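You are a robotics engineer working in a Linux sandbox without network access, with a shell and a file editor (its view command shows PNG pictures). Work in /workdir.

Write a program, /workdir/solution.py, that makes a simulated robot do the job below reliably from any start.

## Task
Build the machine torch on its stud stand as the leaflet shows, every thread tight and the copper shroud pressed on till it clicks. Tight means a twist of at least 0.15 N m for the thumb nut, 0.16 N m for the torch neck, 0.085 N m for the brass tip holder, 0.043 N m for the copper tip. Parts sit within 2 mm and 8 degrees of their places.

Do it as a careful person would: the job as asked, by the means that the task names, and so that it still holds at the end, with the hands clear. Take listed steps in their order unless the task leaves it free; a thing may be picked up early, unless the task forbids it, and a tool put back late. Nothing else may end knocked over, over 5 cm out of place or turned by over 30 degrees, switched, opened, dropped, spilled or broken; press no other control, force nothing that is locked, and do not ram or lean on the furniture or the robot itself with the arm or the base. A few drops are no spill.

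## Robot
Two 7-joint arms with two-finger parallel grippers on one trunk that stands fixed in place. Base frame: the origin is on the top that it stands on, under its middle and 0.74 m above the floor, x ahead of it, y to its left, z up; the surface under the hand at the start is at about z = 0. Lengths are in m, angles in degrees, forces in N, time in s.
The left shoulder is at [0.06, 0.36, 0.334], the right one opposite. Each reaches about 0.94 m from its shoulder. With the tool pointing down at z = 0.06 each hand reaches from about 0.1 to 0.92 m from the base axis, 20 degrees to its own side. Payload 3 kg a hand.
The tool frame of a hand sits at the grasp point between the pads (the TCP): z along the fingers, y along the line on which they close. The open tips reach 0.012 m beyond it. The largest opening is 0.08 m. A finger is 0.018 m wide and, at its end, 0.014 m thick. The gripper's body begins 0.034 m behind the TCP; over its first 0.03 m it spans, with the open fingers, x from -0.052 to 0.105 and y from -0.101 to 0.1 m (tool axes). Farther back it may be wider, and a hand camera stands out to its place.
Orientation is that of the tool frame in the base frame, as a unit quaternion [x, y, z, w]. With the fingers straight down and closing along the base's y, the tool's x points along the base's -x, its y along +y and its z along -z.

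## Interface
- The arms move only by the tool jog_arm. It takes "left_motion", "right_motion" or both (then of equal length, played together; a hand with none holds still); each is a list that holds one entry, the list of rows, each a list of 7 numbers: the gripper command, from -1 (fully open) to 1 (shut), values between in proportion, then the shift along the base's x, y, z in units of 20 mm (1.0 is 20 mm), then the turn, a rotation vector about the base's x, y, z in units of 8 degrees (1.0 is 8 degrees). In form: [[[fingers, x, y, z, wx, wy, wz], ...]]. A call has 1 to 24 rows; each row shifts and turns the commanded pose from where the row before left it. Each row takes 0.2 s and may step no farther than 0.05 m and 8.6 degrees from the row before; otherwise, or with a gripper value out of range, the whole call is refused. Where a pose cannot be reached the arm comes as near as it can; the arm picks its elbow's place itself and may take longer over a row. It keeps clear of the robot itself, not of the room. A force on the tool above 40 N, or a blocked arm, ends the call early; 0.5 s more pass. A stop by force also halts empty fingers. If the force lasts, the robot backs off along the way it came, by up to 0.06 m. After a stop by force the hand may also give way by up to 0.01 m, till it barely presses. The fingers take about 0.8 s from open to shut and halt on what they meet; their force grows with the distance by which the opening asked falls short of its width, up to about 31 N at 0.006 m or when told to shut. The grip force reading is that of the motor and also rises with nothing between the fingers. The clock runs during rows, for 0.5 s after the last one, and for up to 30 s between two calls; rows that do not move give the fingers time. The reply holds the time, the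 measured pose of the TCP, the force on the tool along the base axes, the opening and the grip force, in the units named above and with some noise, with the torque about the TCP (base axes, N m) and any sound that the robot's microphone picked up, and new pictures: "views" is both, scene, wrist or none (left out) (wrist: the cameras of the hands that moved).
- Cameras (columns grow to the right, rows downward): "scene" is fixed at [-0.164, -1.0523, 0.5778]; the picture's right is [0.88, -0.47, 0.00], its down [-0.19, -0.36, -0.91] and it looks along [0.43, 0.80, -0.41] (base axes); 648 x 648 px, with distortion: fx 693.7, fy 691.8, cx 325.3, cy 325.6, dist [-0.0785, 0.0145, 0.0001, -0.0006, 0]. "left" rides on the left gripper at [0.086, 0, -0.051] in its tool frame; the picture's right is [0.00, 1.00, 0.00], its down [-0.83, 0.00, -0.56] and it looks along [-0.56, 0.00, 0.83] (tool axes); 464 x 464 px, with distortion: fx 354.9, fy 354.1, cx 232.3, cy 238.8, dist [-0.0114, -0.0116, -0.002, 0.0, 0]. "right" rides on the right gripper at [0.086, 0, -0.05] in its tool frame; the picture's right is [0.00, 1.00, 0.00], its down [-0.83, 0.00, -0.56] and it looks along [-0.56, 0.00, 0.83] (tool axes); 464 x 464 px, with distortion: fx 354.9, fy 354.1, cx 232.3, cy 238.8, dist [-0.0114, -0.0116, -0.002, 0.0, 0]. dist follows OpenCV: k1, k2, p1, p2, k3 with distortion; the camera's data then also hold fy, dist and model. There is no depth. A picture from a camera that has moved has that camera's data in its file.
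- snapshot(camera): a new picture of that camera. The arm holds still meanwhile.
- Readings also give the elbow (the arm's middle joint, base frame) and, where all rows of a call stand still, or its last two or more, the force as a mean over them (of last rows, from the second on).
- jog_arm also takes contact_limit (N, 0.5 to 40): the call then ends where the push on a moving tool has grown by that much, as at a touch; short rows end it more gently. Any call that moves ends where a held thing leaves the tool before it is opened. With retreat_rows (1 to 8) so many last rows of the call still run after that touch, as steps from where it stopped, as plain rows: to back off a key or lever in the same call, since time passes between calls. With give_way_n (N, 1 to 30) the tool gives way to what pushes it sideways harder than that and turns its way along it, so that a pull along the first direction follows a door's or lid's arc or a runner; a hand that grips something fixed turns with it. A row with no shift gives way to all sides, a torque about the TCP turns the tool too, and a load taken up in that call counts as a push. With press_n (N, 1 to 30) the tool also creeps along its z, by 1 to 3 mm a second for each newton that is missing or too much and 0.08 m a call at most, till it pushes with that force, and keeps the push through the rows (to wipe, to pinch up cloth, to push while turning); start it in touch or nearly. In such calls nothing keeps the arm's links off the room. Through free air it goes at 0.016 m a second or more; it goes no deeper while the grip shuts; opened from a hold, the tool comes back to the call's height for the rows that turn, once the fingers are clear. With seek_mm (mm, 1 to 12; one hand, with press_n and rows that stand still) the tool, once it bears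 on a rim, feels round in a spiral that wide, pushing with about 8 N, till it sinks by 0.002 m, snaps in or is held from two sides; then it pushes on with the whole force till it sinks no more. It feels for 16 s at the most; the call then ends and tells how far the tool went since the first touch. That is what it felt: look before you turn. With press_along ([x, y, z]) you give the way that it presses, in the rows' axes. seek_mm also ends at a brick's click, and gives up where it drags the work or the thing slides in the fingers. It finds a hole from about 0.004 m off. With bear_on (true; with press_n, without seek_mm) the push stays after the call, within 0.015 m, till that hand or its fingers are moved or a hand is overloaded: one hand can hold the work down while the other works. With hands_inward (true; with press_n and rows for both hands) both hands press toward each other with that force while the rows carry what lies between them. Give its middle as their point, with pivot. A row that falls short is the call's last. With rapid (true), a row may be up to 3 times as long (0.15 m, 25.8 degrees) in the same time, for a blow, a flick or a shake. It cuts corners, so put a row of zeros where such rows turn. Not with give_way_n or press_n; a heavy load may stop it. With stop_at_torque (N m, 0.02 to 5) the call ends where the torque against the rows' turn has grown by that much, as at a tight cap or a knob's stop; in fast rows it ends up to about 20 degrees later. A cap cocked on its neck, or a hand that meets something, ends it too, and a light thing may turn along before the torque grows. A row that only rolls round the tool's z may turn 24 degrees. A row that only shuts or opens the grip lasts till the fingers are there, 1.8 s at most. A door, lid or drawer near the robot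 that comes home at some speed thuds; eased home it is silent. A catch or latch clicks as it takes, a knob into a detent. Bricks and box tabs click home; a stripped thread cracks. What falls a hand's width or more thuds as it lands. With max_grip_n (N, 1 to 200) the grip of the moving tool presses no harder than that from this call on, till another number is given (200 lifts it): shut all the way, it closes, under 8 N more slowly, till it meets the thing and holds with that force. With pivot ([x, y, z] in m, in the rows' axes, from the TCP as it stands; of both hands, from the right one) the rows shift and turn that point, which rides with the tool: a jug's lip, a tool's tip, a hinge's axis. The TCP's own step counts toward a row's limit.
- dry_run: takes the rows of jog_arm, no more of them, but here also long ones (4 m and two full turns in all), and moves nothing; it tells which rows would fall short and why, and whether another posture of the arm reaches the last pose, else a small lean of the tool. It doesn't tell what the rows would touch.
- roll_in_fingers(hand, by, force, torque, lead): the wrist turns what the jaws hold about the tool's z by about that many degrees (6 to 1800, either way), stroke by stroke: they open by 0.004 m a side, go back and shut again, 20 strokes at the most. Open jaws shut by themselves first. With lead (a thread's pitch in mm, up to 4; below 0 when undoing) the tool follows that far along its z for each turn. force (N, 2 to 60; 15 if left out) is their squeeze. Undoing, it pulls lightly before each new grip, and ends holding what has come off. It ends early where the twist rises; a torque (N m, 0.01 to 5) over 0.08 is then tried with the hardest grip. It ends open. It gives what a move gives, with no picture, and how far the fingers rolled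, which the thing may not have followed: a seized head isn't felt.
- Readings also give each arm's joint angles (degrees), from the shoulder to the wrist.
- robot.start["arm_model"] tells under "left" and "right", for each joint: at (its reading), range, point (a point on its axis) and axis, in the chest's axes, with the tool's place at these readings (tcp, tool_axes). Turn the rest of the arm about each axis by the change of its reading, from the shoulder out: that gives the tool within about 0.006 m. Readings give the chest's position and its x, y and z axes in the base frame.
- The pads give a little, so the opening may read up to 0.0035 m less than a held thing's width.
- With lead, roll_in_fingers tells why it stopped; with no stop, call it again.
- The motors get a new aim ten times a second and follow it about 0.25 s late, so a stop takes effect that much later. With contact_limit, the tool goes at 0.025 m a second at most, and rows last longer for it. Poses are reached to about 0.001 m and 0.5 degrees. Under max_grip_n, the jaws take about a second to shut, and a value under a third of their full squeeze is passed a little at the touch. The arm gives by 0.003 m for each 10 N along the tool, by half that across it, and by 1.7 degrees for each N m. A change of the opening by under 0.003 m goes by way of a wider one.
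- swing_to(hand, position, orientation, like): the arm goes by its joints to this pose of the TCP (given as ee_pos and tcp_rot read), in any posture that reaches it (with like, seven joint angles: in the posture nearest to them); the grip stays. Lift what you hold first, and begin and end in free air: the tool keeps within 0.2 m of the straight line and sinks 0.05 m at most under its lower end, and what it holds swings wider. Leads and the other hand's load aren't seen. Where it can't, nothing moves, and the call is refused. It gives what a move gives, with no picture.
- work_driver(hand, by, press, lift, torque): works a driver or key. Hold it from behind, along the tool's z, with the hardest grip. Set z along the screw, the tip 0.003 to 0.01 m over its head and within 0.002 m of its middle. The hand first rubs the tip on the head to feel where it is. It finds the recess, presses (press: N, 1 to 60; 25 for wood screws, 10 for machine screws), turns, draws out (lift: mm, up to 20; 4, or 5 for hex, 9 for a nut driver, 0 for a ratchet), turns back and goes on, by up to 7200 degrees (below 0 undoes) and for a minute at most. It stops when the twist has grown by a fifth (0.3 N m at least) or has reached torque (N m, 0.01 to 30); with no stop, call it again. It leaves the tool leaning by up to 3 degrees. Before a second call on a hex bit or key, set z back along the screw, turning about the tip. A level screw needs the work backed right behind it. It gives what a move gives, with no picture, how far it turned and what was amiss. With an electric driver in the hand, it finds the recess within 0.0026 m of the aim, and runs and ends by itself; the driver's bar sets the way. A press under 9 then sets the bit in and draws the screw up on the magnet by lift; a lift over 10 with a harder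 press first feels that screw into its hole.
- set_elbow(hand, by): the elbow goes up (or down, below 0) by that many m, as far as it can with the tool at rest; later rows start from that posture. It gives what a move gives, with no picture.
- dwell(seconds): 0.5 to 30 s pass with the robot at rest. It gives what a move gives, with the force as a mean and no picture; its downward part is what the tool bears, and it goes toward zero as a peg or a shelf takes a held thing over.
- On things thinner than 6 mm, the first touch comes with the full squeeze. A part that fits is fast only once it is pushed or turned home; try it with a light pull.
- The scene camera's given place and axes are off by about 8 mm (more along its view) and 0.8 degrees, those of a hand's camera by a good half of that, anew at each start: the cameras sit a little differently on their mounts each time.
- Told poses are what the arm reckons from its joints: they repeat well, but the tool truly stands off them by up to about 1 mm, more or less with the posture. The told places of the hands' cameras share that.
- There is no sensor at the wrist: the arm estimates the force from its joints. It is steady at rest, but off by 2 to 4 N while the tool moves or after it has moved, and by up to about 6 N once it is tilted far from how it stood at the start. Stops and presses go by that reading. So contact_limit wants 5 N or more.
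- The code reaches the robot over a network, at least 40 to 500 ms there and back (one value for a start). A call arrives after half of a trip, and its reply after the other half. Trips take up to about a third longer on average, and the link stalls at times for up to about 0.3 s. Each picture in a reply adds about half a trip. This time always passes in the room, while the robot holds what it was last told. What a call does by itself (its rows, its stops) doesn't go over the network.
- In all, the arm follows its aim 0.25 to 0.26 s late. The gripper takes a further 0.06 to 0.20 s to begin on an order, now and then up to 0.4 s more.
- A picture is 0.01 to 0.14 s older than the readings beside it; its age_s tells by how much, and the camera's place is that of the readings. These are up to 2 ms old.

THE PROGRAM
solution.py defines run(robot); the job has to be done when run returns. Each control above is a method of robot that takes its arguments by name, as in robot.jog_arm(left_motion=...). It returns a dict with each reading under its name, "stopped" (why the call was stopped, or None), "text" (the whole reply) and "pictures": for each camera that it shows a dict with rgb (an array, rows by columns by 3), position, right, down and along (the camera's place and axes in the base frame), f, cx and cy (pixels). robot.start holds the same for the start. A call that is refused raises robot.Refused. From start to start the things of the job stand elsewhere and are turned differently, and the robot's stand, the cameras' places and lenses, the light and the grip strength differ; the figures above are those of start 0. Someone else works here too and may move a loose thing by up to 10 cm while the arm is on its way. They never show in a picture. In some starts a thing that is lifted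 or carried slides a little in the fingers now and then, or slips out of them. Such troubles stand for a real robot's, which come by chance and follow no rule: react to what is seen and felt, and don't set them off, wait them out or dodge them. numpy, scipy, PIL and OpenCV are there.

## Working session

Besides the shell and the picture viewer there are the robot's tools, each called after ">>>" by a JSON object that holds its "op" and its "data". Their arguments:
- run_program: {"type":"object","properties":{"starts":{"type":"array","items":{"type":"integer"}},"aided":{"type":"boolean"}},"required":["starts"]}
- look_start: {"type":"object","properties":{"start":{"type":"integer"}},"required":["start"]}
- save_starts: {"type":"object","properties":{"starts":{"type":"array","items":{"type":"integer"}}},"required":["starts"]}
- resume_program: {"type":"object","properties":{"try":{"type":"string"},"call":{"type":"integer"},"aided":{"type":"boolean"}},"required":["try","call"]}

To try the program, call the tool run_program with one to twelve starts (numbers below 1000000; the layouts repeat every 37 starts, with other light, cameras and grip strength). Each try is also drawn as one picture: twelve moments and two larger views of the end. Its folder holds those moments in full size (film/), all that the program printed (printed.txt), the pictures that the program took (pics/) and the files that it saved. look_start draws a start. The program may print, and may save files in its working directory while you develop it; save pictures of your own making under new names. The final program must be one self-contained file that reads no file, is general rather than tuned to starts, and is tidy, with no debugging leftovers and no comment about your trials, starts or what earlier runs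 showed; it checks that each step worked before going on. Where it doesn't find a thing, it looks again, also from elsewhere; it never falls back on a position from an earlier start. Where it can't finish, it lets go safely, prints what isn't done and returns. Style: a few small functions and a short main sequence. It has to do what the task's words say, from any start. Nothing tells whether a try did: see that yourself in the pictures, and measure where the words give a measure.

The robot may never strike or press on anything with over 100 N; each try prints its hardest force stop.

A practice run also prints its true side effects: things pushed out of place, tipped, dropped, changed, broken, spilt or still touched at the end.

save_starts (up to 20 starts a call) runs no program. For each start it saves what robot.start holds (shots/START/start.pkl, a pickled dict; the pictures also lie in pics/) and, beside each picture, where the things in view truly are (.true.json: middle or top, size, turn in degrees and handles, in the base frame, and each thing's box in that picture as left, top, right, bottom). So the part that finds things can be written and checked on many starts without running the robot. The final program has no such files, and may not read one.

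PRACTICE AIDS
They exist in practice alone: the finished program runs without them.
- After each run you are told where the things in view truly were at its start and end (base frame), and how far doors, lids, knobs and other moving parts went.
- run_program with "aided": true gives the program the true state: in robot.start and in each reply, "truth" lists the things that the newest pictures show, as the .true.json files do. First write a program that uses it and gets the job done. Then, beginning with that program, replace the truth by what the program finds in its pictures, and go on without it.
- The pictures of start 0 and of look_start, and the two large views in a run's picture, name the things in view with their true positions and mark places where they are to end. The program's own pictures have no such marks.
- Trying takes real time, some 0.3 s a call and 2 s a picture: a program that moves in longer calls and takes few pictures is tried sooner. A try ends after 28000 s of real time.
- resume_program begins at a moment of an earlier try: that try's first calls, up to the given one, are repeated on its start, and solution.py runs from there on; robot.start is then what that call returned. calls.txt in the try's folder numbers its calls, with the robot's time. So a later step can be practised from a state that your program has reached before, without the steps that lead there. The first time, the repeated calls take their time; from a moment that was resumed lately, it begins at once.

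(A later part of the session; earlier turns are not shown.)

```bash
cd /workdir; cat src/c_vision.py
```

```text
# ------------------------------------------------------------------ pictures

EDGE = 0.012   # the change of tone over a pixel that counts as half an edge
DETAIL = 1.5e-4
BLUR = 0.4 * MM
QUARTER = np.array([[0, 1], [-1, 0]], np.float32)


def sample(image, xy, how=cv2.INTER_LINEAR, border=cv2.BORDER_REPLICATE):
    """The image's values at the points (any leading shape)."""
    flat = np.asarray(xy, np.float32).reshape(-1, 2)
    places = np.resize(flat, (math.ceil(max(len(flat), 1) / 200), 200, 2))
    values = cv2.remap(image, places, None, how, borderMode=border)
    return values.reshape(-1, *image.shape[2:])[:len(flat)].reshape(*xy.shape[:-1], *image.shape[2:])


def pixels(image, xy):
    return sample(image, xy, cv2.INTER_NEAREST, cv2.BORDER_CONSTANT)


def hidden(P, eye, things):
    """Which of the points lie behind the things."""
    way, covered = unit(eye - P), np.zeros(len(P), bool)
    for thing in things:
        ahead = np.maximum(((thing.middle - P) * way).sum(1), 0)
        size = thing.shape.size
        if (np.linalg.norm(P + ahead[:, None] * way - thing.middle, axis=1) < size).any():
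            ahead = np.maximum(ahead - size, 1.5 * MM)
            for _ in range(10):
                distance = thing.distance(P + ahead[:, None] * way)
                covered |= distance < -0.2 * MM
                ahead += np.maximum(distance + 0.5 * MM, 1.5 * MM)
    return covered


class View:
    """A picture of a hand's camera, with the camera's corrected pose."""

    def __init__(self, picture, arm):
        self.arm, self.rgb = arm, picture["rgb"]
        self.told = frame(picture["position"], picture["along"], picture["right"])
        self.T = self.told @ arm.mount
        self.focal, self.centre = (picture["f"], picture["fy"]), (picture["cx"], picture["cy"])
        self.dist = [float(k) for k in picture["dist"]]
        self.size = self.rgb.shape[0]
        self.carried = arm.carried
        self.robot = np.full(self.rgb.shape[:2], 9999, np.uint16)   # how many mm away the robot's own body is

    @property
    def eye(self):
        return self.T[:3, 3]

    @cached_property
    def tones(self):
        """Lightness, red against green, and yellow against blue."""
        rgb = cv2.GaussianBlur(self.rgb.astype(np.float32) / np.float32(self.arm.white), (0, 0), 0.7)
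        r, g, b = cv2.split(np.sqrt(rgb + np.float32(0.05)))
        return cv2.merge([(r + g + b) / 3, 1.2 * (r - g), 1.2 * ((r + g) / 2 - b)])

    @cached_property
    def colours(self):
        """For each pixel, the bits of the colours that it may be."""
        light, a, b = cv2.split(cv2.GaussianBlur(self.tones, (0, 0), 0.7))
        image = cv2.merge([np.degrees(np.arctan2(b, a)), np.hypot(a, b) / light, light])
        bits = sum(cv2.inRange(image, *(tuple(map(float, end)) for end in COLOURS[name])) & BIT[name] for name in COLOURS)
        return np.where(self.robot < 9999, bits & (255 - GREYS), bits)

    @cached_property
    def detail(self):
        """From 0 to 1, how much the lightness changes in every direction near each pixel."""
        least = cv2.cornerMinEigenVal(self.tones[..., 0], 9, 3)
        return least / (least + np.float32(DETAIL))

    def unexplained(self, things):
        """The colours that are left when those of the known things are taken out."""
        bits = self.colours.copy()
        for thing in things:
            for solid in thing.shape.solids:
                xy = self.project(apply(thing.T, solid.corners)).round().astype(np.int32)
                low, high = np.clip([xy.min(0) - 3, xy.max(0) + 4], 0, self.size)
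                if (high > low).all():
                    hull, part = cv2.convexHull(xy - low), bits[low[1]:high[1], low[0]:high[0]]
                    gone = 255 if thing.kind == "leaflet" else KIN.get(solid.colour, GREYS)
                    mask = cv2.fillConvexPoly(np.zeros_like(part), hull, gone)
                    part &= ~cv2.polylines(mask, [hull], True, gone | GREYS, 4)
        return bits

    def project(self, P):
        T = inv(self.T).astype(P.dtype)
        x, y, z = np.moveaxis(P @ T[:3, :3].T + T[:3, 3], -1, 0)
        x, y = (np.clip(v / np.maximum(z, 1e-3), -1.3, 1.3) for v in (x, y))
        k1, k2, p1, p2, _ = self.dist
        rr = x * x + y * y
        stretch = 1 + rr * (k1 + rr * k2) + 2 * (p2 * x + p1 * y)
        return np.stack([(x * stretch + rr * p2) * self.focal[0] + self.centre[0],
                         (y * stretch + rr * p1) * self.focal[1] + self.centre[1]], -1)

    def rays(self, xy):
        """The rays through the pixels, in the camera's frame."""
        K = np.array([[self.focal[0], 0, self.centre[0]], [0, self.focal[1], self.centre[1]], [0, 0, 1]])
        flat = cv2.undistortPoints(np.asarray(xy, float).reshape(-1, 1, 2), K, np.array(self.dist))[:, 0]
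        return np.column_stack([flat, np.ones(len(flat))])

    def depth(self, P):
        return np.maximum((P - self.eye) @ self.T[:3, 2], 0.01)

    def shows(self, P, xy=None):
        """Which of the points are in the picture and not behind the robot."""
        xy = self.project(P) if xy is None else xy
        inside = np.abs(xy - self.size / 2) < self.size / 2 - 4
        return inside[..., 0] & inside[..., 1] & (pixels(self.robot, xy) * MM > self.depth(P))

    def outline(self, thing, others=()):
        """The thing's edge points in sight (in the room, in the picture), their normals, and its faces in sight."""
        edges, tangents, skin, colours = thing.shape.seen_from(apply(inv(thing.T), self.eye))
        P = apply(thing.T, np.vstack([edges, skin]))
        xy = self.project(P)
        covers = [*others, *(load for load in self.carried if load.kind != thing.kind)]
        shown = self.shows(P, xy) & ~hidden(P, self.eye, covers)
        a, b = np.flatnonzero(shown[:len(edges)]), shown[len(edges):]
        along = unit(self.project(P[a] + 1e-4 * tangents[a] @ thing.T[:3, :3].T) - xy[a])
        return P[a], xy[a], along @ QUARTER, xy[len(edges):][b], colours[b], shown.mean()

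    def find_edges(self, xy, normals, width):
        """For each point, the offset along its normal to the likeliest edge, and how clear that edge is (0 to 1)."""
        offsets = np.arange(-width - 1, width + 1.01, 0.5)
        line = xy[:, None] + offsets[:, None] * normals[:, None]
        profiles = [sample(self.tones, line + k * (normals @ QUARTER)[:, None]) for k in (-1, 0, 1)]
        profile = sum(profiles) / 3
        slope = np.linalg.norm(profile[:, 2:] - profile[:, :-2], axis=2)
        left, middle, right = slope[:, :-2], slope[:, 1:-1], slope[:, 2:]
        power = np.maximum(middle ** 2 - 0.5 * ((profiles[2] - profiles[0])[:, 2:-2] ** 2).sum(2), 0)   # a crossing edge has none
        offsets = offsets[2:-2]
        merit = power ** 0.25 * (middle >= left) * (middle >= right) * np.exp(-0.7 * (offsets / width) ** 2)
        best = np.arange(len(xy)), merit.argmax(1)
        l, m, r = left[best], middle[best], right[best]
        between = np.clip(0.25 * (l - r) / np.minimum(l - 2 * m + r, -1e-9), -0.3, 0.3)
        return offsets[best[1]] + between, (merit[best] > 0) * power[best] / (power[best] + EDGE ** 2)

    def edge_share(self, xy, normals, tolerance):
        """Which share of an outline lies on edges, in the direction in which it does so least."""
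        offsets, clear = self.find_edges(xy, normals, round(3.4 * tolerance) / 2)
        found = normals.T @ (normals * (clear * np.exp(-(offsets / tolerance) ** 2))[:, None])
        return np.linalg.eigvals(inv(normals.T @ normals + 0.01 * np.eye(2)) @ found).real.min()


# ------------------------------------------------------------------ finding things in pictures

FREE = (20, 20, 20, 20, 20, 20)        # how far a guess may be off: mm along x, y, z and degrees about them
LEVEL = (20, 20, 0.3, 0.001, 0.001, 20)
FAINT, LIKELY, SURE = 0.14, 0.2, 0.28  # the least ratings of a thing that is kept in sight, found, and checked off
TRUST = 0.5                            # the trust in a thing that was seen or felt there just now


def leeway(thing, spread, about=None):
    """A matrix whose columns are the shifts and turns that the spread allows, along and about the axes of a pose."""
    about = pose(thing.middle) if about is None else about
    columns = np.kron(np.eye(2), about[:3, :3])
    columns[:3, 3:] = np.cross(about[:3, :3].T, thing.middle - about[:3, 3]).T
    return columns * np.array(spread) * np.repeat([MM, np.pi / 180], 3)


def fit(thing, views, spread=FREE, others=(), about=None, first=None):
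    """The thing moved so that its edges lie on those in the views, beginning with its middle at first."""
    columns, centre, size = leeway(thing, spread, about), pose(thing.shape.middle), thing.shape.size
    prior, start = inv(columns).T @ inv(columns), thing.T @ centre
    T = start if first is None else first
    for width in (14, 9, 6, 6, 4, 3, 2, 2, 1.5)[0 if size > 0.09 else 2 if size > 0.04 else 4:]:
        H, g = prior, prior @ np.r_[start[:3, 3] - T[:3, 3], np.radians(turn_of(start[:3, :3] @ T[:3, :3].T))]
        for view in views:
            P, xy, normals = view.outline(Thing(thing.kind, T @ inv(centre)), others)[:3]
            if len(P) < 5:
                continue
            offsets, clear = view.find_edges(xy, normals, width)
            push = np.column_stack([((view.project(P + 1e-4 * e) - xy) * normals).sum(1) * 1e4 for e in np.eye(3)])
            swell = (push * (P - T[:3, 3])).sum(1) * BLUR / size   # an outline may seem a little too large or too small
            J = np.column_stack([push, np.cross(P - T[:3, 3], push), offsets, swell])
            sums = J.T @ (J * (clear / (1 + (offsets / (0.35 * width)) ** 2))[:, None])
            sums -= np.outer(sums[7], sums[7]) / (sums[7, 7] + 1)
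            H, g = H + sums[:6, :6], g + sums[:6, 6]
        T = nudged(T, np.linalg.solve(H, g))
    return Thing(thing.kind, T @ inv(centre))


def rate(thing, views, others=(), trust=0.0):
    """How well the views bear the thing out, from 0 to 1, by its edges and, the less it is trusted, by its colours."""
    sums, weight = np.zeros(3), 0
    for view in views:
        _, xy, normals, faces, bits, share = view.outline(thing, others)
        if len(xy) > 4 and len(faces) > 2:
            play = (0.4 * MM + 0.008 * thing.shape.size) * view.focal[0] / view.depth(thing.middle)
            edge = view.edge_share(xy, normals, max(1.2, play))
            halo = view.project(apply(thing.T, thing.shape.halo(apply(inv(thing.T), view.eye))))
            left = view.unexplained(others)
            colour = 0.35 * (pixels(view.colours, faces) & bits > 0) + 0.65 * (pixels(left, faces) & bits > 0)
            sums += share * np.array([edge, trust + (1 - trust) * colour.mean(), np.mean(pixels(left, halo) & thing.shape.hues > 0)])
            weight += share
    return merit(*sums / max(weight, 0.01)) * min(1, weight / np.clip(0.6 * len(views), 0.6, 1.4))


def clash(thing, others):
    """Which share of the thing would lie in the table or in another thing."""
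    inside = apply(thing.T, thing.shape.skin - 2.5 * MM * thing.shape.normals)
    return max(np.mean(distances < 0) for distances in [inside[:, 2]] + [other.distance(inside, 0.01) for other in others])


def merit(edge, colour, spill):
    return edge * np.minimum(1, colour / 0.8) ** 0.7 * (1 - spill) ** 1.5


def glance(shape, T, sights, blur):
    """A quick, rough rating of many poses of the shape's middle."""
    sums = weight = 0
    for view, colours in sights:
        toward = np.einsum("nij,ni->nj", T[:, :3, :3], view.eye - T[:, :3, 3])
        used, index = np.unique((toward @ OUTLOOKS.T).argmax(1), return_inverse=True)
        points, bits = (np.array(part)[index] for part in zip(*map(shape.outlook, used)))
        P = apply(T.astype(np.float32), points)
        xy = view.project(P)
        shown = view.shows(P[:, :48], xy[:, :48])
        along = xy[:, 48:96] - xy[:, :48]
        width = max(1.2, float(blur * view.focal[0] / view.depth(T[0, :3, 3])))
        normals = along @ QUARTER * (width / (np.hypot(along[..., :1], along[..., 1:]) + 1e-6))
        step = sample(view.tones, xy[:, :48] + normals) - sample(view.tones, xy[:, :48] - normals)
        step = np.einsum("nij,nij->ni", step, step)
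        seen = pixels(colours, xy[:, 96:])
        sums = sums + np.array([(shown * step / (step + (EDGE * (2.25 + 0.75 * width)) ** 2)).mean(1),
                                (seen[:, :32] & bits > 0).mean(1), (seen[:, 32:] & shape.hues > 0).mean(1)])
        weight = weight + shown.mean(1)
    return merit(*np.minimum(1, sums / np.maximum(weight, min(len(sights), 1.6))))


def track(thing, views, spread, others, about=None):
    """The thing found again, and rated, where it may have moved by about the spread."""
    rng, best, columns = np.random.default_rng(0), thing.T @ pose(thing.shape.middle), leeway(thing, spread, about)

    def odds(middles):
        return np.exp(-0.05 * ((middles - thing.middle) ** 2).sum(-1) / np.linalg.norm(columns[:3], 2) ** 2)

    sights = [(view, view.unexplained(others)) for view in views]
    for scale in (1.5, 0.6, 0.25):
        steps = scale * rng.normal(0, 1, (200, 6)) @ columns.T * (np.arange(200) > 0)[:, None]
        T = pose(best[:3, 3] + steps[:, :3], Rotation.from_rotvec(steps[:, 3:]).as_matrix() @ best[:3, :3])
        best = T[(glance(thing.shape, T, sights, 0.3 * scale * max(spread[:3]) * MM) * odds(T[:, :3, 3])).argmax()]
    near, far = (fit(thing, views, spread, others, about, first) for first in (None, best))
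    for option in (near, far):
        option.score = rate(option, views, others, TRUST)
    return far if far.score * odds(far.middle) > 1.1 * near.score * odds(near.middle) else near


def in_sight(thing, view, others):
    """Whether the view bears the thing out, as far as it can show it."""
    return rate(thing, [view], others, TRUST) >= FAINT * min(1, view.outline(thing, others)[-1] / 0.6)


def spots(shape, sights, places):
    """Of the places, those where two or more views show a patch of the shape's colours, the best first."""
    bits = np.bitwise_or.reduce(shape.colours[shape.colours != BIT["white"]])
    small_and_grey = not shape.hues and shape.round
    total, count = np.zeros((2, len(places)))
    for view, colours in sights:
        xy = view.project(places)
        shown = view.shows(places, xy)
        if shown.any():
            mask = (colours & GREYS > 0) * view.detail if small_and_grey else (colours & bits > 0).astype(np.float32)
            size = 1 + round(0.8 * shape.width * view.focal[0] / np.median(view.depth(places[shown])))
            patch = cv2.blur(mask, (size, size)) - 0.8 * cv2.blur(mask, (4 * size, 4 * size))
            total[shown] += np.sqrt(sample(patch, xy[shown]).clip(0))
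            count += shown
    evidence = (total / (count + 0.2)) ** 2 * (count > 1)
    least = max(0.03, 0.2 * evidence.max(initial=0))
    while evidence.max(initial=0) > least:
        spot = places[evidence.argmax()]
        evidence[np.linalg.norm((places - spot) * [1, 1, 0.4], axis=1) < max(min(1.7 * shape.radius, 0.06), 0.7 * shape.height)] = 0
        yield spot


def lowering(shape, spot, things):
    """A function that lowers poses of the shape's middle onto the table or the level things near the spot."""
    cells = (np.arange(100) - 50) * 2 * MM
    floor, heights = grid(spot[1] + cells, spot[0] + cells, [0])[:, [1, 0, 2]], np.zeros(100 * 100, np.float32)
    for thing in things:
        if thing.axis[2] > 0.99 and thing.distance(spot[None], 0.1)[0] < 0.08:
            local = apply(inv(thing.T), floor) * [1, 1, 0]
            for solid in thing.shape.solids:
                over = solid.distance(local + (solid.z0 + solid.z1) / 2 * UP) < -1.5 * MM
                heights[over] = np.maximum(heights[over], thing.T[2, 3] + solid.z1)
    feet = (shape.edges[::1 + len(shape.edges) // 60] - shape.middle) * [1, 1, shape.height / np.ptp(shape.edges[:, 2])]

    def lower(T):
        P = apply(T, feet)
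        under = pixels(heights.reshape(100, 100), (P[..., :2] - spot[:2]) / (2 * MM) + 50)
        return shifted(T, (under - P[..., 2]).max(1)[:, None] * UP)
    return lower


def attitudes(kind):
    """The ways in which a thing of that kind may rest, and which of them are level."""
    if kind in FIXTURES:
        tilts = [(0, 0, yaw) for yaw in range(0, 360, 12)]
    elif kind in PLATES:
        tilts = [(tilt, way, yaw) for tilt, way in ((0, 0), (20, 0), (20, 90), (20, 180), (20, 270)) for yaw in range(0, 180, 15)]
    else:
        ends = (0,) if kind in TWO_ENDED else (0, 180)
        tilts = [(end, 0, yaw) for end in ends for yaw in range(0, 60, 60 if SHAPES[kind].round else 20)]
        tilts += [(tilt, 90, yaw) for tilt in (90, 72, 108)[:3 if kind in LONG_PARTS else 1] for yaw in range(0, 180 * len(ends), 15)]
        tilts += [(abs(end - tilt), 0, yaw + tilt) for end in ends for tilt in (30, 60) for yaw in range(0, 360, 60)]
    tilt, way, yaw = np.array(tilts, float).T
    return turn(UP, yaw + way) @ turn(Y, tilt) @ turn(UP, -way), tilt % 90 == 0


def climb(kind, spot, sights, others):
    """The few likeliest resting poses of the middle near the spot: the best of a grid, bettered by ever smaller steps."""
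    shape, rng = SHAPES[kind], np.random.default_rng(0)
    lower = lowering(shape, spot, [] if kind in FIXTURES else others)
    R, level = attitudes(kind)
    shift = 0.11 * shape.width
    offsets = grid(np.arange(-2, 3), np.arange(-2, 3), [0]) * 1.4 * shift + np.linspace(-0.4, 0.4, 25)[rng.permutation(25), None] * (
        R[:, None, :, 2] * max(0, shape.height - shape.width) + R[:, None, :, 0] * (2 * shape.radius - shape.width) * (kind in PLATES))
    T = pose(spot + offsets, R[:, None])
    for keep in (20, 16, 12, 9, 7, 5, 4, 4):
        T = lower(T.reshape(-1, 4, 4)).reshape(T.shape)
        ratings = glance(shape, T.reshape(-1, 4, 4), sights, 0.6 * shift).reshape(T.shape[:2])
        order = np.argsort(-ratings.max(1) * np.where(level, 1, 0.9))[:keep]
        best, level = T[order, ratings.argmax(1)[order]], level[order]
        steps = rng.normal(0, 1, (len(best), 16, 6)) * shift * np.repeat([1, 1.5 / shape.size], 3) * (np.arange(16) > 0)[:, None]
        steps[level, :, 3:5] = 0
        R = Rotation.from_rotvec(steps[..., 3:].reshape(-1, 3)).as_matrix().reshape(-1, 16, 3, 3)
        T = pose(best[:, None, :3, 3] + steps[..., :3], R @ best[:, None, :3, :3])
        shift = max(0.66 * shift, 0.3 * MM)
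    return best


def levelled(thing):
    """The thing turned about its middle till it stands or lies level."""
    tilt, middle = angle(thing.axis, UP), pose(thing.shape.middle)
    slant = unit(np.cross(UP, thing.axis)) * math.radians(90 * round(tilt / 90) - tilt)
    return Thing(thing.kind, nudged(thing.T @ middle, np.r_[0, 0, 0, slant]) @ inv(middle))


def refit(thing, views, others):
    """The thing fitted to the views and rated: level, unless it clearly fits better at a slant."""
    options = []
    if angle(thing.axis, levelled(thing).axis) < 15:
        options.append((fit(levelled(thing), views, LEVEL), 1.4 if thing.kind in FIXTURES else 1))
    if thing.kind not in FIXTURES:
        options.append((fit(thing, views), 0.9))
    for option, odds in options:
        option.score = rate(option, views, others) * odds * max(0, 1 - 4 * clash(option, others))
    return max((option for option, _ in options), key=lambda option: option.score)


def settle_on(kind, middles, views, others):
    """The best thing that comes of these poses of its middle, or of turning the best of them about."""
    shape = SHAPES[kind]
    distinct = [T for i, T in enumerate(middles) if not any(
        np.linalg.norm(T[:3, 3] - U[:3, 3]) < 2 * MM and angle(T[:3, 2], U[:3, 2]) < 10
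        and (shape.round or angle(T[:3, 0], U[:3, 0]) < 5) for U in middles[:i])]
    things = [refit(Thing(kind, T @ pose(-shape.middle)), views, others) for T in distinct[:4]]
    flips = [turn(UP, a) for a in (90, 180, 270)] if kind in FIXTURES else [turn(X, 180)] * (kind not in PLATES + TWO_ENDED)
    for _ in range(2 if kind in FIXTURES else 1):
        best = max(things, key=lambda thing: thing.score)
        things += [refit(Thing(kind, best.T @ pose(shape.middle, R) @ pose(-shape.middle)), views, others) for R in flips]
    return max(things, key=lambda thing: thing.score)


def right_way_round(thing, views, others, doubt=1.0):
    """The thing, or a thumb nut turned end for end about its knurl if that fits better, above all by its hole."""
    def support(option, view):
        seen = track(option, [view], (1, 1, 1, 1, 1, 0.01), others)
        P, xy, normals = view.outline(seen, others)[:3]
        mouth = np.linalg.norm(apply(inv(seen.T), P)[:, :2], axis=1) < 4 * MM
        facing = min(0.3, abs(unit(view.eye - seen.middle) @ seen.axis))
        return seen.score + (facing * view.edge_share(xy[mouth], normals[mouth], 1.6) if mouth.sum() > 5 else 0)

    if thing.kind != "thumb nut":
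        return thing
    knurl = thing.shape.solids[1]
    reverse = replace(thing, T=thing.T @ pose((knurl.z0 + knurl.z1) * UP, turn(X, 180)))
    note('   ends', [round(sum(support(option, view) for view in views), 2) for option in (thing, reverse)])
    return reverse if sum(support(reverse, view) - doubt * support(thing, view) for view in views) > 0 else thing


def nearest_views(views, point):
    return sorted((view for view in views if view.shows(point[None])[0]), key=lambda view: np.linalg.norm(view.eye - point))[:4]


def candidates(kind, views, known, tries):
    """Things of that kind that the views may show besides the known ones."""
    shape, sights = SHAPES[kind], {view: view.unexplained(known) for view in views}
    step = max(3 * MM, shape.width / 8)
    heights = [0.01] if kind in FIXTURES else np.arange(0.006, max(shape.height / 2, shape.width / 2) + 0.02, 0.01)
    eyes = np.array([view.eye for view in views])
    places = grid(np.arange(0.06, 0.62, step), np.arange(eyes[:, 1].min() - 0.2, eyes[:, 1].max() + 0.2, step), heights)
    places = places.astype(np.float32)
    for spot in islice(spots(shape, sights.items(), places), tries):
        close = nearest_views(views, spot)
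        near = [thing for thing in known if thing.distance(spot[None], 0.2)[0] < 0.1 + shape.radius]
        yield settle_on(kind, climb(kind, spot, [(view, sights[view]) for view in close], near), close, near)


def lacking(kind, known):
    return COUNTS.get(kind, 1) - sum(thing.kind == kind for thing in known)


def add_fixtures(views, known):
    """Adds to the known things the stand and the boards, where they are missing and the views show them."""
    for kind in (kind for kind in FIXTURES if lacking(kind, known)):
        best = Thing(kind, pose())
        for thing in candidates(kind, views, known, 10):
            best = max(best, thing, key=lambda option: option.score)
            if best.score > 0.5:
                break
        if best.score > SURE:
            known.append(best)


def take_stock(views, known, mistaken=()):
    """Adds to the known things those missing parts that the views show. Where kinds compete, the best fit wins."""
    def worth(thing):
        return thing.score / (1 + 0.5 * any(m.kind == thing.kind and apart(m.T, thing.T)[0] < 0.015 for m in mistaken))

    for group in (PLATES, LONG_PARTS, SMALL_PARTS, PARTS):
        found = [thing for kind in group if lacking(kind, known)
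                 for thing in candidates(kind, views, known, lacking(kind, known) + 2 + 2 * (not SHAPES[kind].hues))]
        while found := [thing for thing in found if lacking(thing.kind, known) and worth(thing) > LIKELY]:
            known.append(max(found, key=worth))
            found.remove(known[-1])
            for i, thing in enumerate(found):
                if known[-1].distance(thing.middle[None], 0.2)[0] < thing.shape.size + 0.02:
                    found[i] = refit(thing, nearest_views(views, thing.middle), known)
```

```bash
cd /workdir; cat src/d_arm.py
```

```text
# ------------------------------------------------------------------ arms

def balls(xs, ys, zs, r):
    return [(x * MM, y * MM, z * MM, r * MM) for x in xs for y in ys for z in zs]


HAND_BALLS = np.array(
    balls((-9, 9), range(-88, 89, 16), (-46,), 13) + balls((0,), range(-80, 81, 20), (-62, -82), 23)
    + balls((-41,), (-12, 0, 12), (-44, -56), 13) + balls((92,), (0,), (-56,), 24) + balls((55,), (0,), (-74,), 14)
    + balls((0,), (0,), (-130, -165, -200, -240), 47) + balls((0,), (-60, 60), (-123,), 30))
FINGER_BALLS = np.array(
    balls((-6, 0, 6), (3, 7, 11), (9,), 3) + balls((-8, 0, 8), (0.5,), (11.5,), 0.5) + balls((-5, 5), (4, 10), (3, -4), 4.3)
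    + balls((-4, 4), (12,), (-13,), 6.5) + balls((-4, 4), (16,), (-21,), 6.5) + balls((-4, 4), (20,), (-29,), 6.5))
POST_BALLS = np.array(balls((0,), (0,), (20, 60), 50) + balls((50,), (0,), (80,), 35)
                      + [ball for z in range(100, 800, 30) for ball in balls((12 - 0.22 * z,), (0,), (z,), 26)])
LINK_RADII = np.array([90, 98, 74, 74, 62, 62, 62, 60, 60, 60, 60, 60, 58, 58, 58, 43, 43, 43, 53, 56]) * MM
GUARD = 0.014   # the robot lets its parts come no nearer to each other
TRUNK_LINKS, WRIST_LINKS = 10, 15   # balls before the first never meet the table; the hand may meet them
ELBOWS = np.array([[-0.7 * bend, 15, bend, 120, 0, 50, 0] for bend in (0, -35, 35, -75, 75)]
                  + [[side * 10, 25, side * 10, 150, side * 145, -10, 0] for side in (-1, 1)])   # wrist turned over


def gripper_balls(gap):
    finger = FINGER_BALLS + [0, gap / 2, 0, 0]
    return np.vstack([finger, finger * [1, -1, 1, 1], HAND_BALLS])


SHY = 0.01 * (np.abs(gripper_balls(0)[:, 1]) > 0.07)   # the robot keeps the ends of a hand that much farther from itself


def ball_gap(a, ra, b, rb):
    """The least gap between two sets of balls, for each posture of a batch."""
    square = (a * a).sum(-1)[..., :, None] + (b * b).sum(-1)[..., None, :] - 2 * a @ np.swapaxes(b, -1, -2)
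    return (np.sqrt(np.maximum(square, 0)) - ra[:, None] - rb).min(axis=(-1, -2))


class Chain:
    """The kinematics of one arm, for batches of postures (joint angles in degrees)."""

    def __init__(self, model, chest):
        self.zero = np.array(model["at"])
        self.low, self.high = np.array(model["range"]).T
        self.points = apply(chest, model["point"])
        self.axes = unit(np.array(model["axis"]) @ chest[:3, :3].T)
        x, _, z = np.array(model["tool_axes"])
        self.tool = chest @ frame(model["tcp"], z, x)
        self.clockwise = np.sign(self.axes[6] @ self.tool[:3, 2])   # the way in which the last joint does up a thread

    def forward(self, Q):
        """Tool poses, joint points and joint axes."""
        turns = np.radians(np.atleast_2d(Q) - self.zero)[:, :, None, None]
        T = np.tile(np.eye(4), (len(turns), 1, 1))
        points, axes = [], []
        for i, (point, axis) in enumerate(zip(self.points, self.axes)):
            points.append(T[:, :3, :3] @ point + T[:, :3, 3])
            axes.append(T[:, :3, :3] @ axis)
            K = np.zeros((4, 4))
            K[:3, :3], K[:3, 3] = np.cross(np.eye(3), axis), np.cross(point, axis)
            T = T @ (np.eye(4) + np.sin(turns[:, i]) * K + (1 - np.cos(turns[:, i])) * (K @ K))
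        return T @ self.tool, np.stack(points, 1), np.stack(axes, 1)

    def solve(self, goals, Q, rounds=4, free=False):
        """Postures near Q that reach the goals, and which of them do. If free, the last joint may wrap round."""
        Q = np.array(Q, float)
        for i in range(rounds + 1):
            T, points, axes = self.forward(Q)
            twist = Rotation.from_matrix(goals[:, :3, :3] @ np.swapaxes(T[:, :3, :3], 1, 2)).as_rotvec()
            error = np.hstack([goals[:, :3, 3] - T[:, :3, 3], 0.3 * twist])
            if i == rounds:
                break
            J = np.concatenate([np.cross(axes, T[:, None, :3, 3] - points), 0.3 * axes], axis=2)
            eased = J * np.array([1, 1, 0.05 if free else 1, 1, 1, 1, 1])[:, None]
            square = np.swapaxes(J, 1, 2) @ eased + 1e-4 * np.eye(6)
            step = np.degrees(eased @ np.linalg.solve(square, error[..., None]))[..., 0]
            Q += step * np.minimum(1, 35 / np.maximum(np.abs(step).max(1, keepdims=True), 1e-9))
            Q[:, :6] = np.clip(Q[:, :6], self.low[:6] + 2, self.high[:6] - 2)
        if free:
            middle = (self.low[6] + self.high[6]) / 2
            Q[:, 6] = (Q[:, 6] - middle + 180) % 360 - 180 + middle
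        return Q, (np.linalg.norm(error, axis=1) < 0.4 * MM) & (self.slack(Q) > 1.5)

    def slack(self, Q):
        return np.minimum(Q - self.low, self.high - Q).min(-1)

    def wound(self, Q):
        """How far the last joint has gone clockwise from its stop."""
        return (Q[..., 6] - (self.low[6] if self.clockwise > 0 else self.high[6])) * self.clockwise

    def postures(self, goals, seeds=ELBOWS):
        """Postures for each goal, one from each seed that leads there: (index of the goal, posture)."""
        index = np.repeat(np.arange(len(goals)), len(seeds))
        wrist = goals[index, :3, 3] - 0.2 * goals[index, :3, 2] - self.points[1]
        Q = np.tile(seeds, (len(goals), 1))
        Q[:, 0] += np.degrees(np.arctan2(wrist[:, 1], wrist[:, 0])) * self.axes[0, 2]
        T = self.forward(Q)[0]
        x = np.einsum("nij,ni->nj", T[:, :3, :3], goals[index, :3, 0])
        Q[:, 6] += np.degrees(np.arctan2(x[:, 1], x[:, 0])) * self.clockwise
        Q, good = self.solve(goals[index], Q, rounds=18, free=True)
        return index[good], Q[good]

    def links(self, Q):
        """Tool poses and the middles of the balls that stand for the links, from the foot to the wrist."""
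        T, P, A = self.forward(Q)
        shoulder, upper, elbow, wrist = P[:, 1], P[:, 2], P[:, 3], P[:, 5]
        fore = wrist + ((elbow - wrist) * A[:, 4]).sum(1, keepdims=True) * A[:, 4]
        foot, aside = shoulder * [1, 1, 0], A[:, 5] * self.axes[0, 2]   # the arms are mirror images
        middles = [foot + [0, 0, 0.05], foot + [-0.08, 0, 0.05], foot + 0.14 * UP, foot + 0.21 * UP]
        middles += [shoulder + s * A[:, 1] for s in (-0.07, 0, 0.07)]
        middles += [shoulder + t * (upper - shoulder) for t in (0.35, 0.55, 0.75)]
        middles += [elbow + s * A[:, 3] for s in (-0.055, 0.055)]
        middles += [fore + t * (wrist - fore) for t in (0.15, 0.3, 0.43)]
        middles += [fore + t * (wrist - fore) + 0.075 * aside for t in (0.55, 0.7, 0.85)]
        middles += [wrist + s * aside for s in (0.08, 0.02)]
        return T, np.stack(middles, 1)


class Arm:
    """One arm: its readings, what it holds, how near it comes to things, and its moves."""

    def __init__(self, cell, side):
        self.cell, self.side = cell, side
        start = cell.readings
        self.chain = Chain(start["arm_model"][side], pose(start["chest position"], np.array(start["chest axes"]).T))
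        self.foot = self.chain.points[1] * [1, 1, 0]
        self.aim, self.opening = self.T, self.gap   # what the arm and the fingers were last told
        self.load = None        # the held thing, with its pose in the tool frame
        self.up = -UP           # the way up in the tool frame, when the load was last measured
        self.mount = np.eye(4)  # the camera's true pose in the frame of its told one
        self.white = None       # the table's colour, as the camera sees it

    def reading(self, name):
        return np.array(self.cell.readings[f"{self.side}_{name}"])

    @property
    def q(self):
        return self.reading("joint angles")

    @property
    def T(self):
        return pose(self.reading("ee_pos"), Rotation.from_quat(self.reading("tcp_rot")).as_matrix())

    @property
    def gap(self):
        return float(self.reading("finger_gap"))

    @property
    def carried(self):
        """A list of the held thing, as it is in the room."""
        return [] if self.load is None else [Thing(self.load.kind, self.T @ self.load.T)]

    @property
    def other(self):
        return next(arm for arm in self.cell.arms if arm is not self)

    def body(self, Q, gap, tool=None):
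        """Middles and radii of the balls of the links and the gripper."""
        T, links = self.chain.links(Q)
        T = T if tool is None else tool[None]
        hand = gripper_balls(gap)
        middles = hand[:, :3] @ np.swapaxes(T[:, :3, :3], 1, 2) + T[:, None, :3, 3]
        return np.concatenate([links, middles], axis=1), np.r_[LINK_RADII, hand[:, 3]]

    def robot_gap(self, Q, opening=None, other_q=None):
        """The gap to the robot's own body, for each posture."""
        P, r = self.body(Q, self.opening if opening is None else opening)
        big = r > 0.012
        big[len(LINK_RADII):len(LINK_RADII) + 2 * len(FINGER_BALLS):6] = True
        P, r = P[:, big], (r + np.r_[0 * LINK_RADII, SHY])[big]
        theirs, their_r = self.other.body(self.other.q if other_q is None else other_q, self.other.opening)
        fixed, fixed_r = np.vstack([theirs[0, big], POST_BALLS[:, :3]]), np.r_[their_r[big], POST_BALLS[:, 3]]
        own = ball_gap(P[:, :TRUNK_LINKS - 1], r[:TRUNK_LINKS - 1], P[:, WRIST_LINKS + 1:], r[WRIST_LINKS + 1:])
        return np.minimum(own, ball_gap(P[:, 7:], r[7:], fixed, fixed_r))

    def room_gap(self, Q):
        """The gap of the arm and its load to the table and the things on it, for each posture."""
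        P, r = self.body(Q, self.opening)
        gap = (self.cell.distance(P[:, TRUNK_LINKS:], (), 0.1) - r[TRUNK_LINKS:]).min(1)
        if self.load is not None:
            corners = apply(self.chain.forward(Q)[0] @ self.load.T, self.load.shape.corners)
            gap = np.minimum(gap, self.cell.distance(corners).min(1))
        return gap

    # -- moves

    def rows(self, goal, speed=1.0):
        shift, twist = goal[:3, 3] - self.aim[:3, 3], turn_of(goal[:3, :3] @ self.aim[:3, :3].T)
        n = max(1, math.ceil(max(np.linalg.norm(shift) / 0.03, np.linalg.norm(twist) / 8) / speed))
        return [[1 - self.opening / 0.04, *(shift / n / 0.02).tolist(), *(twist / n / 8).tolist()]] * n

    def jog(self, rows, **options):
        for i in range(0, len(rows), 24):
            reply = self.cell.call("jog_arm", **{self.side + "_motion": [rows[i:i + 24]]}, **options)
            step = np.sum(rows[i:i + 24], axis=0)[1:] * np.repeat([0.02, math.radians(8)], 3)
            if "row's line" in str(reply["stopped"]):
                self.aim = shifted(self.aim, unit(step[:3]) * (unit(step[:3]) @ (self.T - self.aim)[:3, 3]))
            elif reply["stopped"] or "press_n" in options or "out of reach" in reply["text"]:
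                self.aim = self.T
            else:
                self.aim = nudged(self.aim, step)
            self.check_load(reply)
            if reply["stopped"]:
                break
        return reply

    def check_load(self, reply):
        """After a stop or a change of the opening, feels whether the load is still between the fingers."""
        if self.load is not None and (reply["stopped"] or self.gap < self.load.shape.width - 4 * MM):
            self.cell.call("jog_arm", **{self.side + "_motion": [[[1, 0, 0, 0, 0, 0, 0]]]})
            if self.gap < 3 * MM:
                kind, self.load, self.cell.last_seen = self.load.kind, None, self.T[:3, 3] * [1, 1, 0]
                raise Mishap(f"the {kind} slipped out of the fingers")

    def slide(self, goal, speed=1.0, **options):
        """Goes straight to the goal."""
        return self.jog(self.rows(goal, speed), **options)

    def reach(self, goal, **options):
        """Goes straight to the goal and makes sure that it got there."""
        if not self.slide(goal, **options)["stopped"] and 1.2 * MM < apart(self.T, goal)[0] < 5 * MM:
            self.aim = self.T
            self.slide(goal, **options)
        if apart(self.T, goal)[0] > 2.5 * MM:
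            raise Mishap(f"the {self.side} hand is held up")

    def back_off(self, by, speed=1.0):
        self.slide(self.aim @ pose([0, 0, -by]), speed)

    def set_fingers(self, opening, **options):
        self.opening = float(np.clip(opening, 0, 0.08))
        return self.jog([[1 - self.opening / 0.04, 0, 0, 0, 0, 0, 0]], **options)

    def follow(self, Q, goals, steps=5):
        """The postures in which the arm gets from Q straight to the goals, and which of them it reaches."""
        T = self.chain.forward(Q)[0]
        twist = Rotation.from_matrix(goals[:, :3, :3] @ np.swapaxes(T[:, :3, :3], 1, 2)).as_rotvec()
        good, trail = np.ones(len(T), bool), []
        for t in np.linspace(0, 1, steps + 1)[1:]:
            between = T + t * (goals - T)
            between[:, :3, :3] = Rotation.from_rotvec(t * twist).as_matrix() @ T[:, :3, :3]
            Q, reached = self.chain.solve(between, np.atleast_2d(Q), rounds=3)
            good &= reached
            trail.append(Q)
        return np.stack(trail, 1), good

    def ways_in(self, goals, starts, opening):
        """Postures at the starts from which the arm goes straight to the goals: (index of the goal, posture, cost)."""
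        index, Q = self.chain.postures(goals)
        if not len(Q):
            return index, Q, np.zeros(0)
        trail, good = self.follow(Q, starts[index], 3)
        first, resting = trail[:, -1], self.other.rest(goals[0, :3, 3])
        links = self.chain.links(Q)[1][:, TRUNK_LINKS:]
        room = (self.cell.distance(links, (), 0.1) - LINK_RADII[TRUNK_LINKS:]).min(1)
        near = np.minimum(self.robot_gap(Q, opening, resting), self.robot_gap(first, opening, resting))
        cost = self.effort(first) + np.maximum(0, 12 - self.chain.slack(Q)) / 6 + np.maximum(0, 0.03 - near) * 150
        good &= (room > 0.008) & (near > GUARD) & (self.chain.slack(Q) > 3)
        return index[good], first[good], cost[good]

    def margin(self, Q, other_q=None):
        """By how much the postures keep clearer than a free move needs."""
        return np.minimum(self.room_gap(Q) - 0.026, self.robot_gap(Q, None, other_q) - 0.024)

    def leg_is_clear(self, a, b):
        Q = np.linspace(a, b, 3 + int(np.abs(b - a).max() / 2.5))
        T = self.chain.forward(Q)[0]
        z, margin = T[:, 2, 3], self.margin(Q)
        from_end = [np.linalg.norm(T[:, :3, 3] - T[i, :3, 3], axis=1) for i in (0, -1)]
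        need = np.minimum(0, np.minimum(margin[0] + 0.2 * from_end[0], margin[-1] + 0.2 * from_end[1]) - 0.002)
        return (margin >= need).all() and z.min() > min(z[0], z[-1]) - 0.04

    def stations(self, q):
        """Postures above q, by way of which the arm may leave or reach it."""
        T = self.chain.forward(q)[0][0]
        toward = unit((self.foot + [0.35, 0, 0] - T[:3, 3]) * [1, 1, 0])
        goals = np.array([shifted(T, h * (UP + k * toward)) for h in (0.04, 0.08, 0.14, 0.22, 0.32) for k in (0, 0.6)])
        trail, good = self.follow(np.tile(q, (len(goals), 1)), goals)
        raised = q - np.outer([8, 16, 30], np.eye(7)[1])
        return [s for s in (*trail[good, -1], *raised) if self.margin(s)[0] > 0 and self.leg_is_clear(q, s)]

    def route(self, goal):
        """Postures that lead to the goal by clear legs, or None. Ways grow from both ends till two of them meet."""
        if self.leg_is_clear(self.q, goal):
            return [goal]
        outs, ins = ([[q]] + [[q, station] for station in self.stations(q)] for q in (self.q, goal))
        pairs = sorted(((i, j) for i in range(len(outs)) for j in range(len(ins))), key=lambda ij: max(ij) + sum(ij))
        for i, j in pairs[1:40]:
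            if self.leg_is_clear(outs[i][-1], ins[j][-1]):
                return outs[i][1:] + ins[j][::-1]
        rng, middle = np.random.default_rng(0), (self.q + goal) / 2 * [1, 0, 1, 0, 1, 0, 1] + [0, 0, 0, 100, 0, 70, 0]
        for ways, others in [(outs, ins), (ins, outs)] * 100:
            way = ways[rng.integers(len(ways))]
            via = way[-1] + rng.random() * (rng.random(7) < 0.6) * (middle - way[-1] + rng.normal(0, 30, 7))
            if self.chain.slack(via) > 4 and self.margin(via)[0] > 0 and self.leg_is_clear(way[-1], via):
                ways.append(way + [via])
                nearest = min(others, key=lambda other: np.abs(other[-1] - via).sum())
                if self.leg_is_clear(via, nearest[-1]):
                    return ways[-1][1:] + nearest[::-1] if ways is outs else nearest[1:] + ways[-1][::-1]
        return None

    def swing_to(self, q):
        """Tells whether the robot agreed to swing to the posture."""
        T = self.chain.forward(q)[0][0]
        try:
            reply = self.cell.call("swing_to", hand=self.side, position=T[:3, 3].tolist(), like=q.tolist(),
                                   orientation=Rotation.from_matrix(T[:3, :3]).as_quat().tolist())
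        except self.cell.robot.Refused:
            return False
        self.aim = self.T if reply["stopped"] else T
        self.check_load(reply)
        return True

    def swing(self, end):
        """Goes by its joints straight to the posture, by rows where a swing is refused. Tells whether it got there."""
        legs = math.ceil(np.abs((end - self.q) / [50, 50, 50, 50, 70, 70, 150]).max())
        stops = np.linspace(self.q, end, 4 * legs + 1)[1:]
        while len(stops):
            done = next((n for n in range(min(4, len(stops)), 0, -1) if self.swing_to(stops[n - 1])), 0)
            goal, stops = self.chain.forward(stops[max(0, done - 1)])[0][0], stops[max(1, done):]
            if not done:
                self.slide(goal)
            if self.cell.readings["stopped"] or apart(self.T, goal)[0] > 0.01:
                return False
        return True

    def travel(self, goal):
        """Swings to the posture by a clear way. Tells whether it got there."""
        route = self.route(goal)
        return route is not None and all(self.swing(end) for end in route)

    def strain(self, Q):
        """What speaks against each posture: a joint near its end, the elbow aside, the wrist turned over."""
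        return np.maximum(0, 12 - self.chain.slack(Q)) / 12 + (Q[..., 2] / 60) ** 2 + (Q[..., 4] / 130) ** 2

    def effort(self, Q):
        """The strain of each posture, and the length of the way to it."""
        return self.strain(Q) + np.abs((Q - self.q) * [1, 1, 1, 1, 0.6, 0.6, 0.35]).max(1) / 100

    def go_to_any(self, goals, costs):
        """Travels to the easiest of the goals that is clear. Gives its index, or None."""
        goals = np.array(goals)
        index, Q = self.chain.postures(goals)
        trail, near = self.follow(np.tile(self.q, (len(goals), 1)), goals)
        index, Q = np.r_[index, np.flatnonzero(near)], np.vstack([Q, trail[near, -1]])
        if not len(Q):
            return None
        cost = self.effort(Q) + np.maximum(0, 0.04 - self.robot_gap(Q)) * 120 + np.asarray(costs)[index]
        cost[self.margin(Q) < -0.008] = np.inf
        for k in np.argsort(cost)[:5]:
            if np.isfinite(cost[k]) and self.travel(Q[k]):
                return index[k]
        return None

    def unease(self, point):
        """How badly the arm is placed for work at the point."""
        reach = np.linalg.norm((point - self.foot)[:2])
        return max(0.36 - reach, 1.5 * (reach - 0.55), 0) + 0.08 * (self.bearing < self.other.bearing)

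    @property
    def bearing(self):
        """The way in which the arm points: 0 is straight ahead, below 0 is outward."""
        return self.q[0] + self.q[2]

    def rest(self, point):
        """A posture that is out of the way while the other arm works at the point."""
        toward = math.degrees(math.atan2(point[1] - self.foot[1], point[0] - self.foot[0])) * self.chain.axes[0, 2]
        return np.array([np.clip(toward - 110, -150, -50), 10, 0, 120, 0, 50, -45])

    def make_room(self, point):
        rest = self.rest(point)
        if np.abs(self.q - rest)[[1, 3, 5]].max() > 12 or self.bearing > rest[0] + 12:
            if not self.travel(np.r_[rest[:6], self.q[6]]) and not self.travel(rest):
                raise Mishap(f"the {self.side} arm finds no way to its resting place")


class Cell:
    """The robot and what is known of the things around it."""

    def __init__(self, robot):
        self.robot, self.readings = robot, dict(robot.start)
        self.things = []        # all that is known to stand on the table
        self.built = []         # of these, the stand and the parts that are in their places
        self.in_work = None     # the part that is on its place but not yet checked or tight
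        self.mistaken = []      # what a closer look did not bear out
        self.last_seen = None   # the place where a part went missing
        self.clicked = False    # whether a click was heard since a part began to go on
        self.mishaps = 0
        self.arms = [Arm(self, "left"), Arm(self, "right")]
        feet = [np.column_stack([arm.chain.links(arm.q)[1][0, :4], LINK_RADII[:4]]) for arm in self.arms]
        self.fixed = np.vstack(feet + [POST_BALLS[:16]])   # balls of those parts of the robot that never move

    def call(self, name, **arguments):
        reply = getattr(self.robot, name)(**arguments)
        self.readings.update(reply)
        self.clicked = "snap" in str(reply.get("heard")) or "click" in str(reply.get("heard")) or self.clicked
        return reply

    @property
    def loose(self):
        return [thing for thing in self.things if thing.kind in PARTS and thing not in self.built]

    def whim(self, count):
        """Random costs that grow with the mishaps of the present step, so that a new try goes another way."""
        return np.random.default_rng(self.mishaps).random(count) * min(self.mishaps, 3)

    def around(self, thing):
        """The other things that are near enough to hide it."""
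        return [other for other in self.things
                if other is not thing and other.distance(thing.middle[None], 0.3)[0] < 0.1 + thing.shape.size]

    def hand_gap(self, tools, gap, skip=(), within=0.012):
        """How near a gripper with that opening comes to the table, the things and the robot's base, at each tool pose."""
        hand = gripper_balls(gap)
        P = hand[:, :3] @ np.swapaxes(tools[:, :3, :3], 1, 2) + tools[:, None, :3, 3]
        small = hand[:, 3] < 0.01
        return np.minimum(within, np.min([
            (self.distance(P[:, small], skip, within + 0.007) - hand[small, 3]).min(1),
            (self.distance(P[:, ~small], skip, within + 0.05) - hand[~small, 3]).min(1) - 0.002,
            ball_gap(P[:, ~small], (hand[:, 3] + SHY)[~small], self.fixed[:, :3], self.fixed[:, 3]) - GUARD], axis=0))

    def elbow_room(self, P):
        """How far the points are from the nearest of the arms' feet and the post between them, seen from above."""
        return np.min([np.linalg.norm((P - foot)[..., :2], axis=-1) for foot in (self.arms[0].foot, self.arms[1].foot, 0 * X)], axis=0)

    def distance(self, P, skip=(), within=0.05):
        """How far the points are from the table, the wall behind it and the things."""
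        low, high = P.reshape(-1, 3).min(0) - within, P.reshape(-1, 3).max(0) + within
        gaps = [thing.distance(P, within) for thing in self.things
                if thing not in skip and (thing.box[0] < high).all() and (thing.box[1] > low).all()]
        return np.min(gaps + [P[..., 2], 0.74 - P[..., 0]], axis=0)
```

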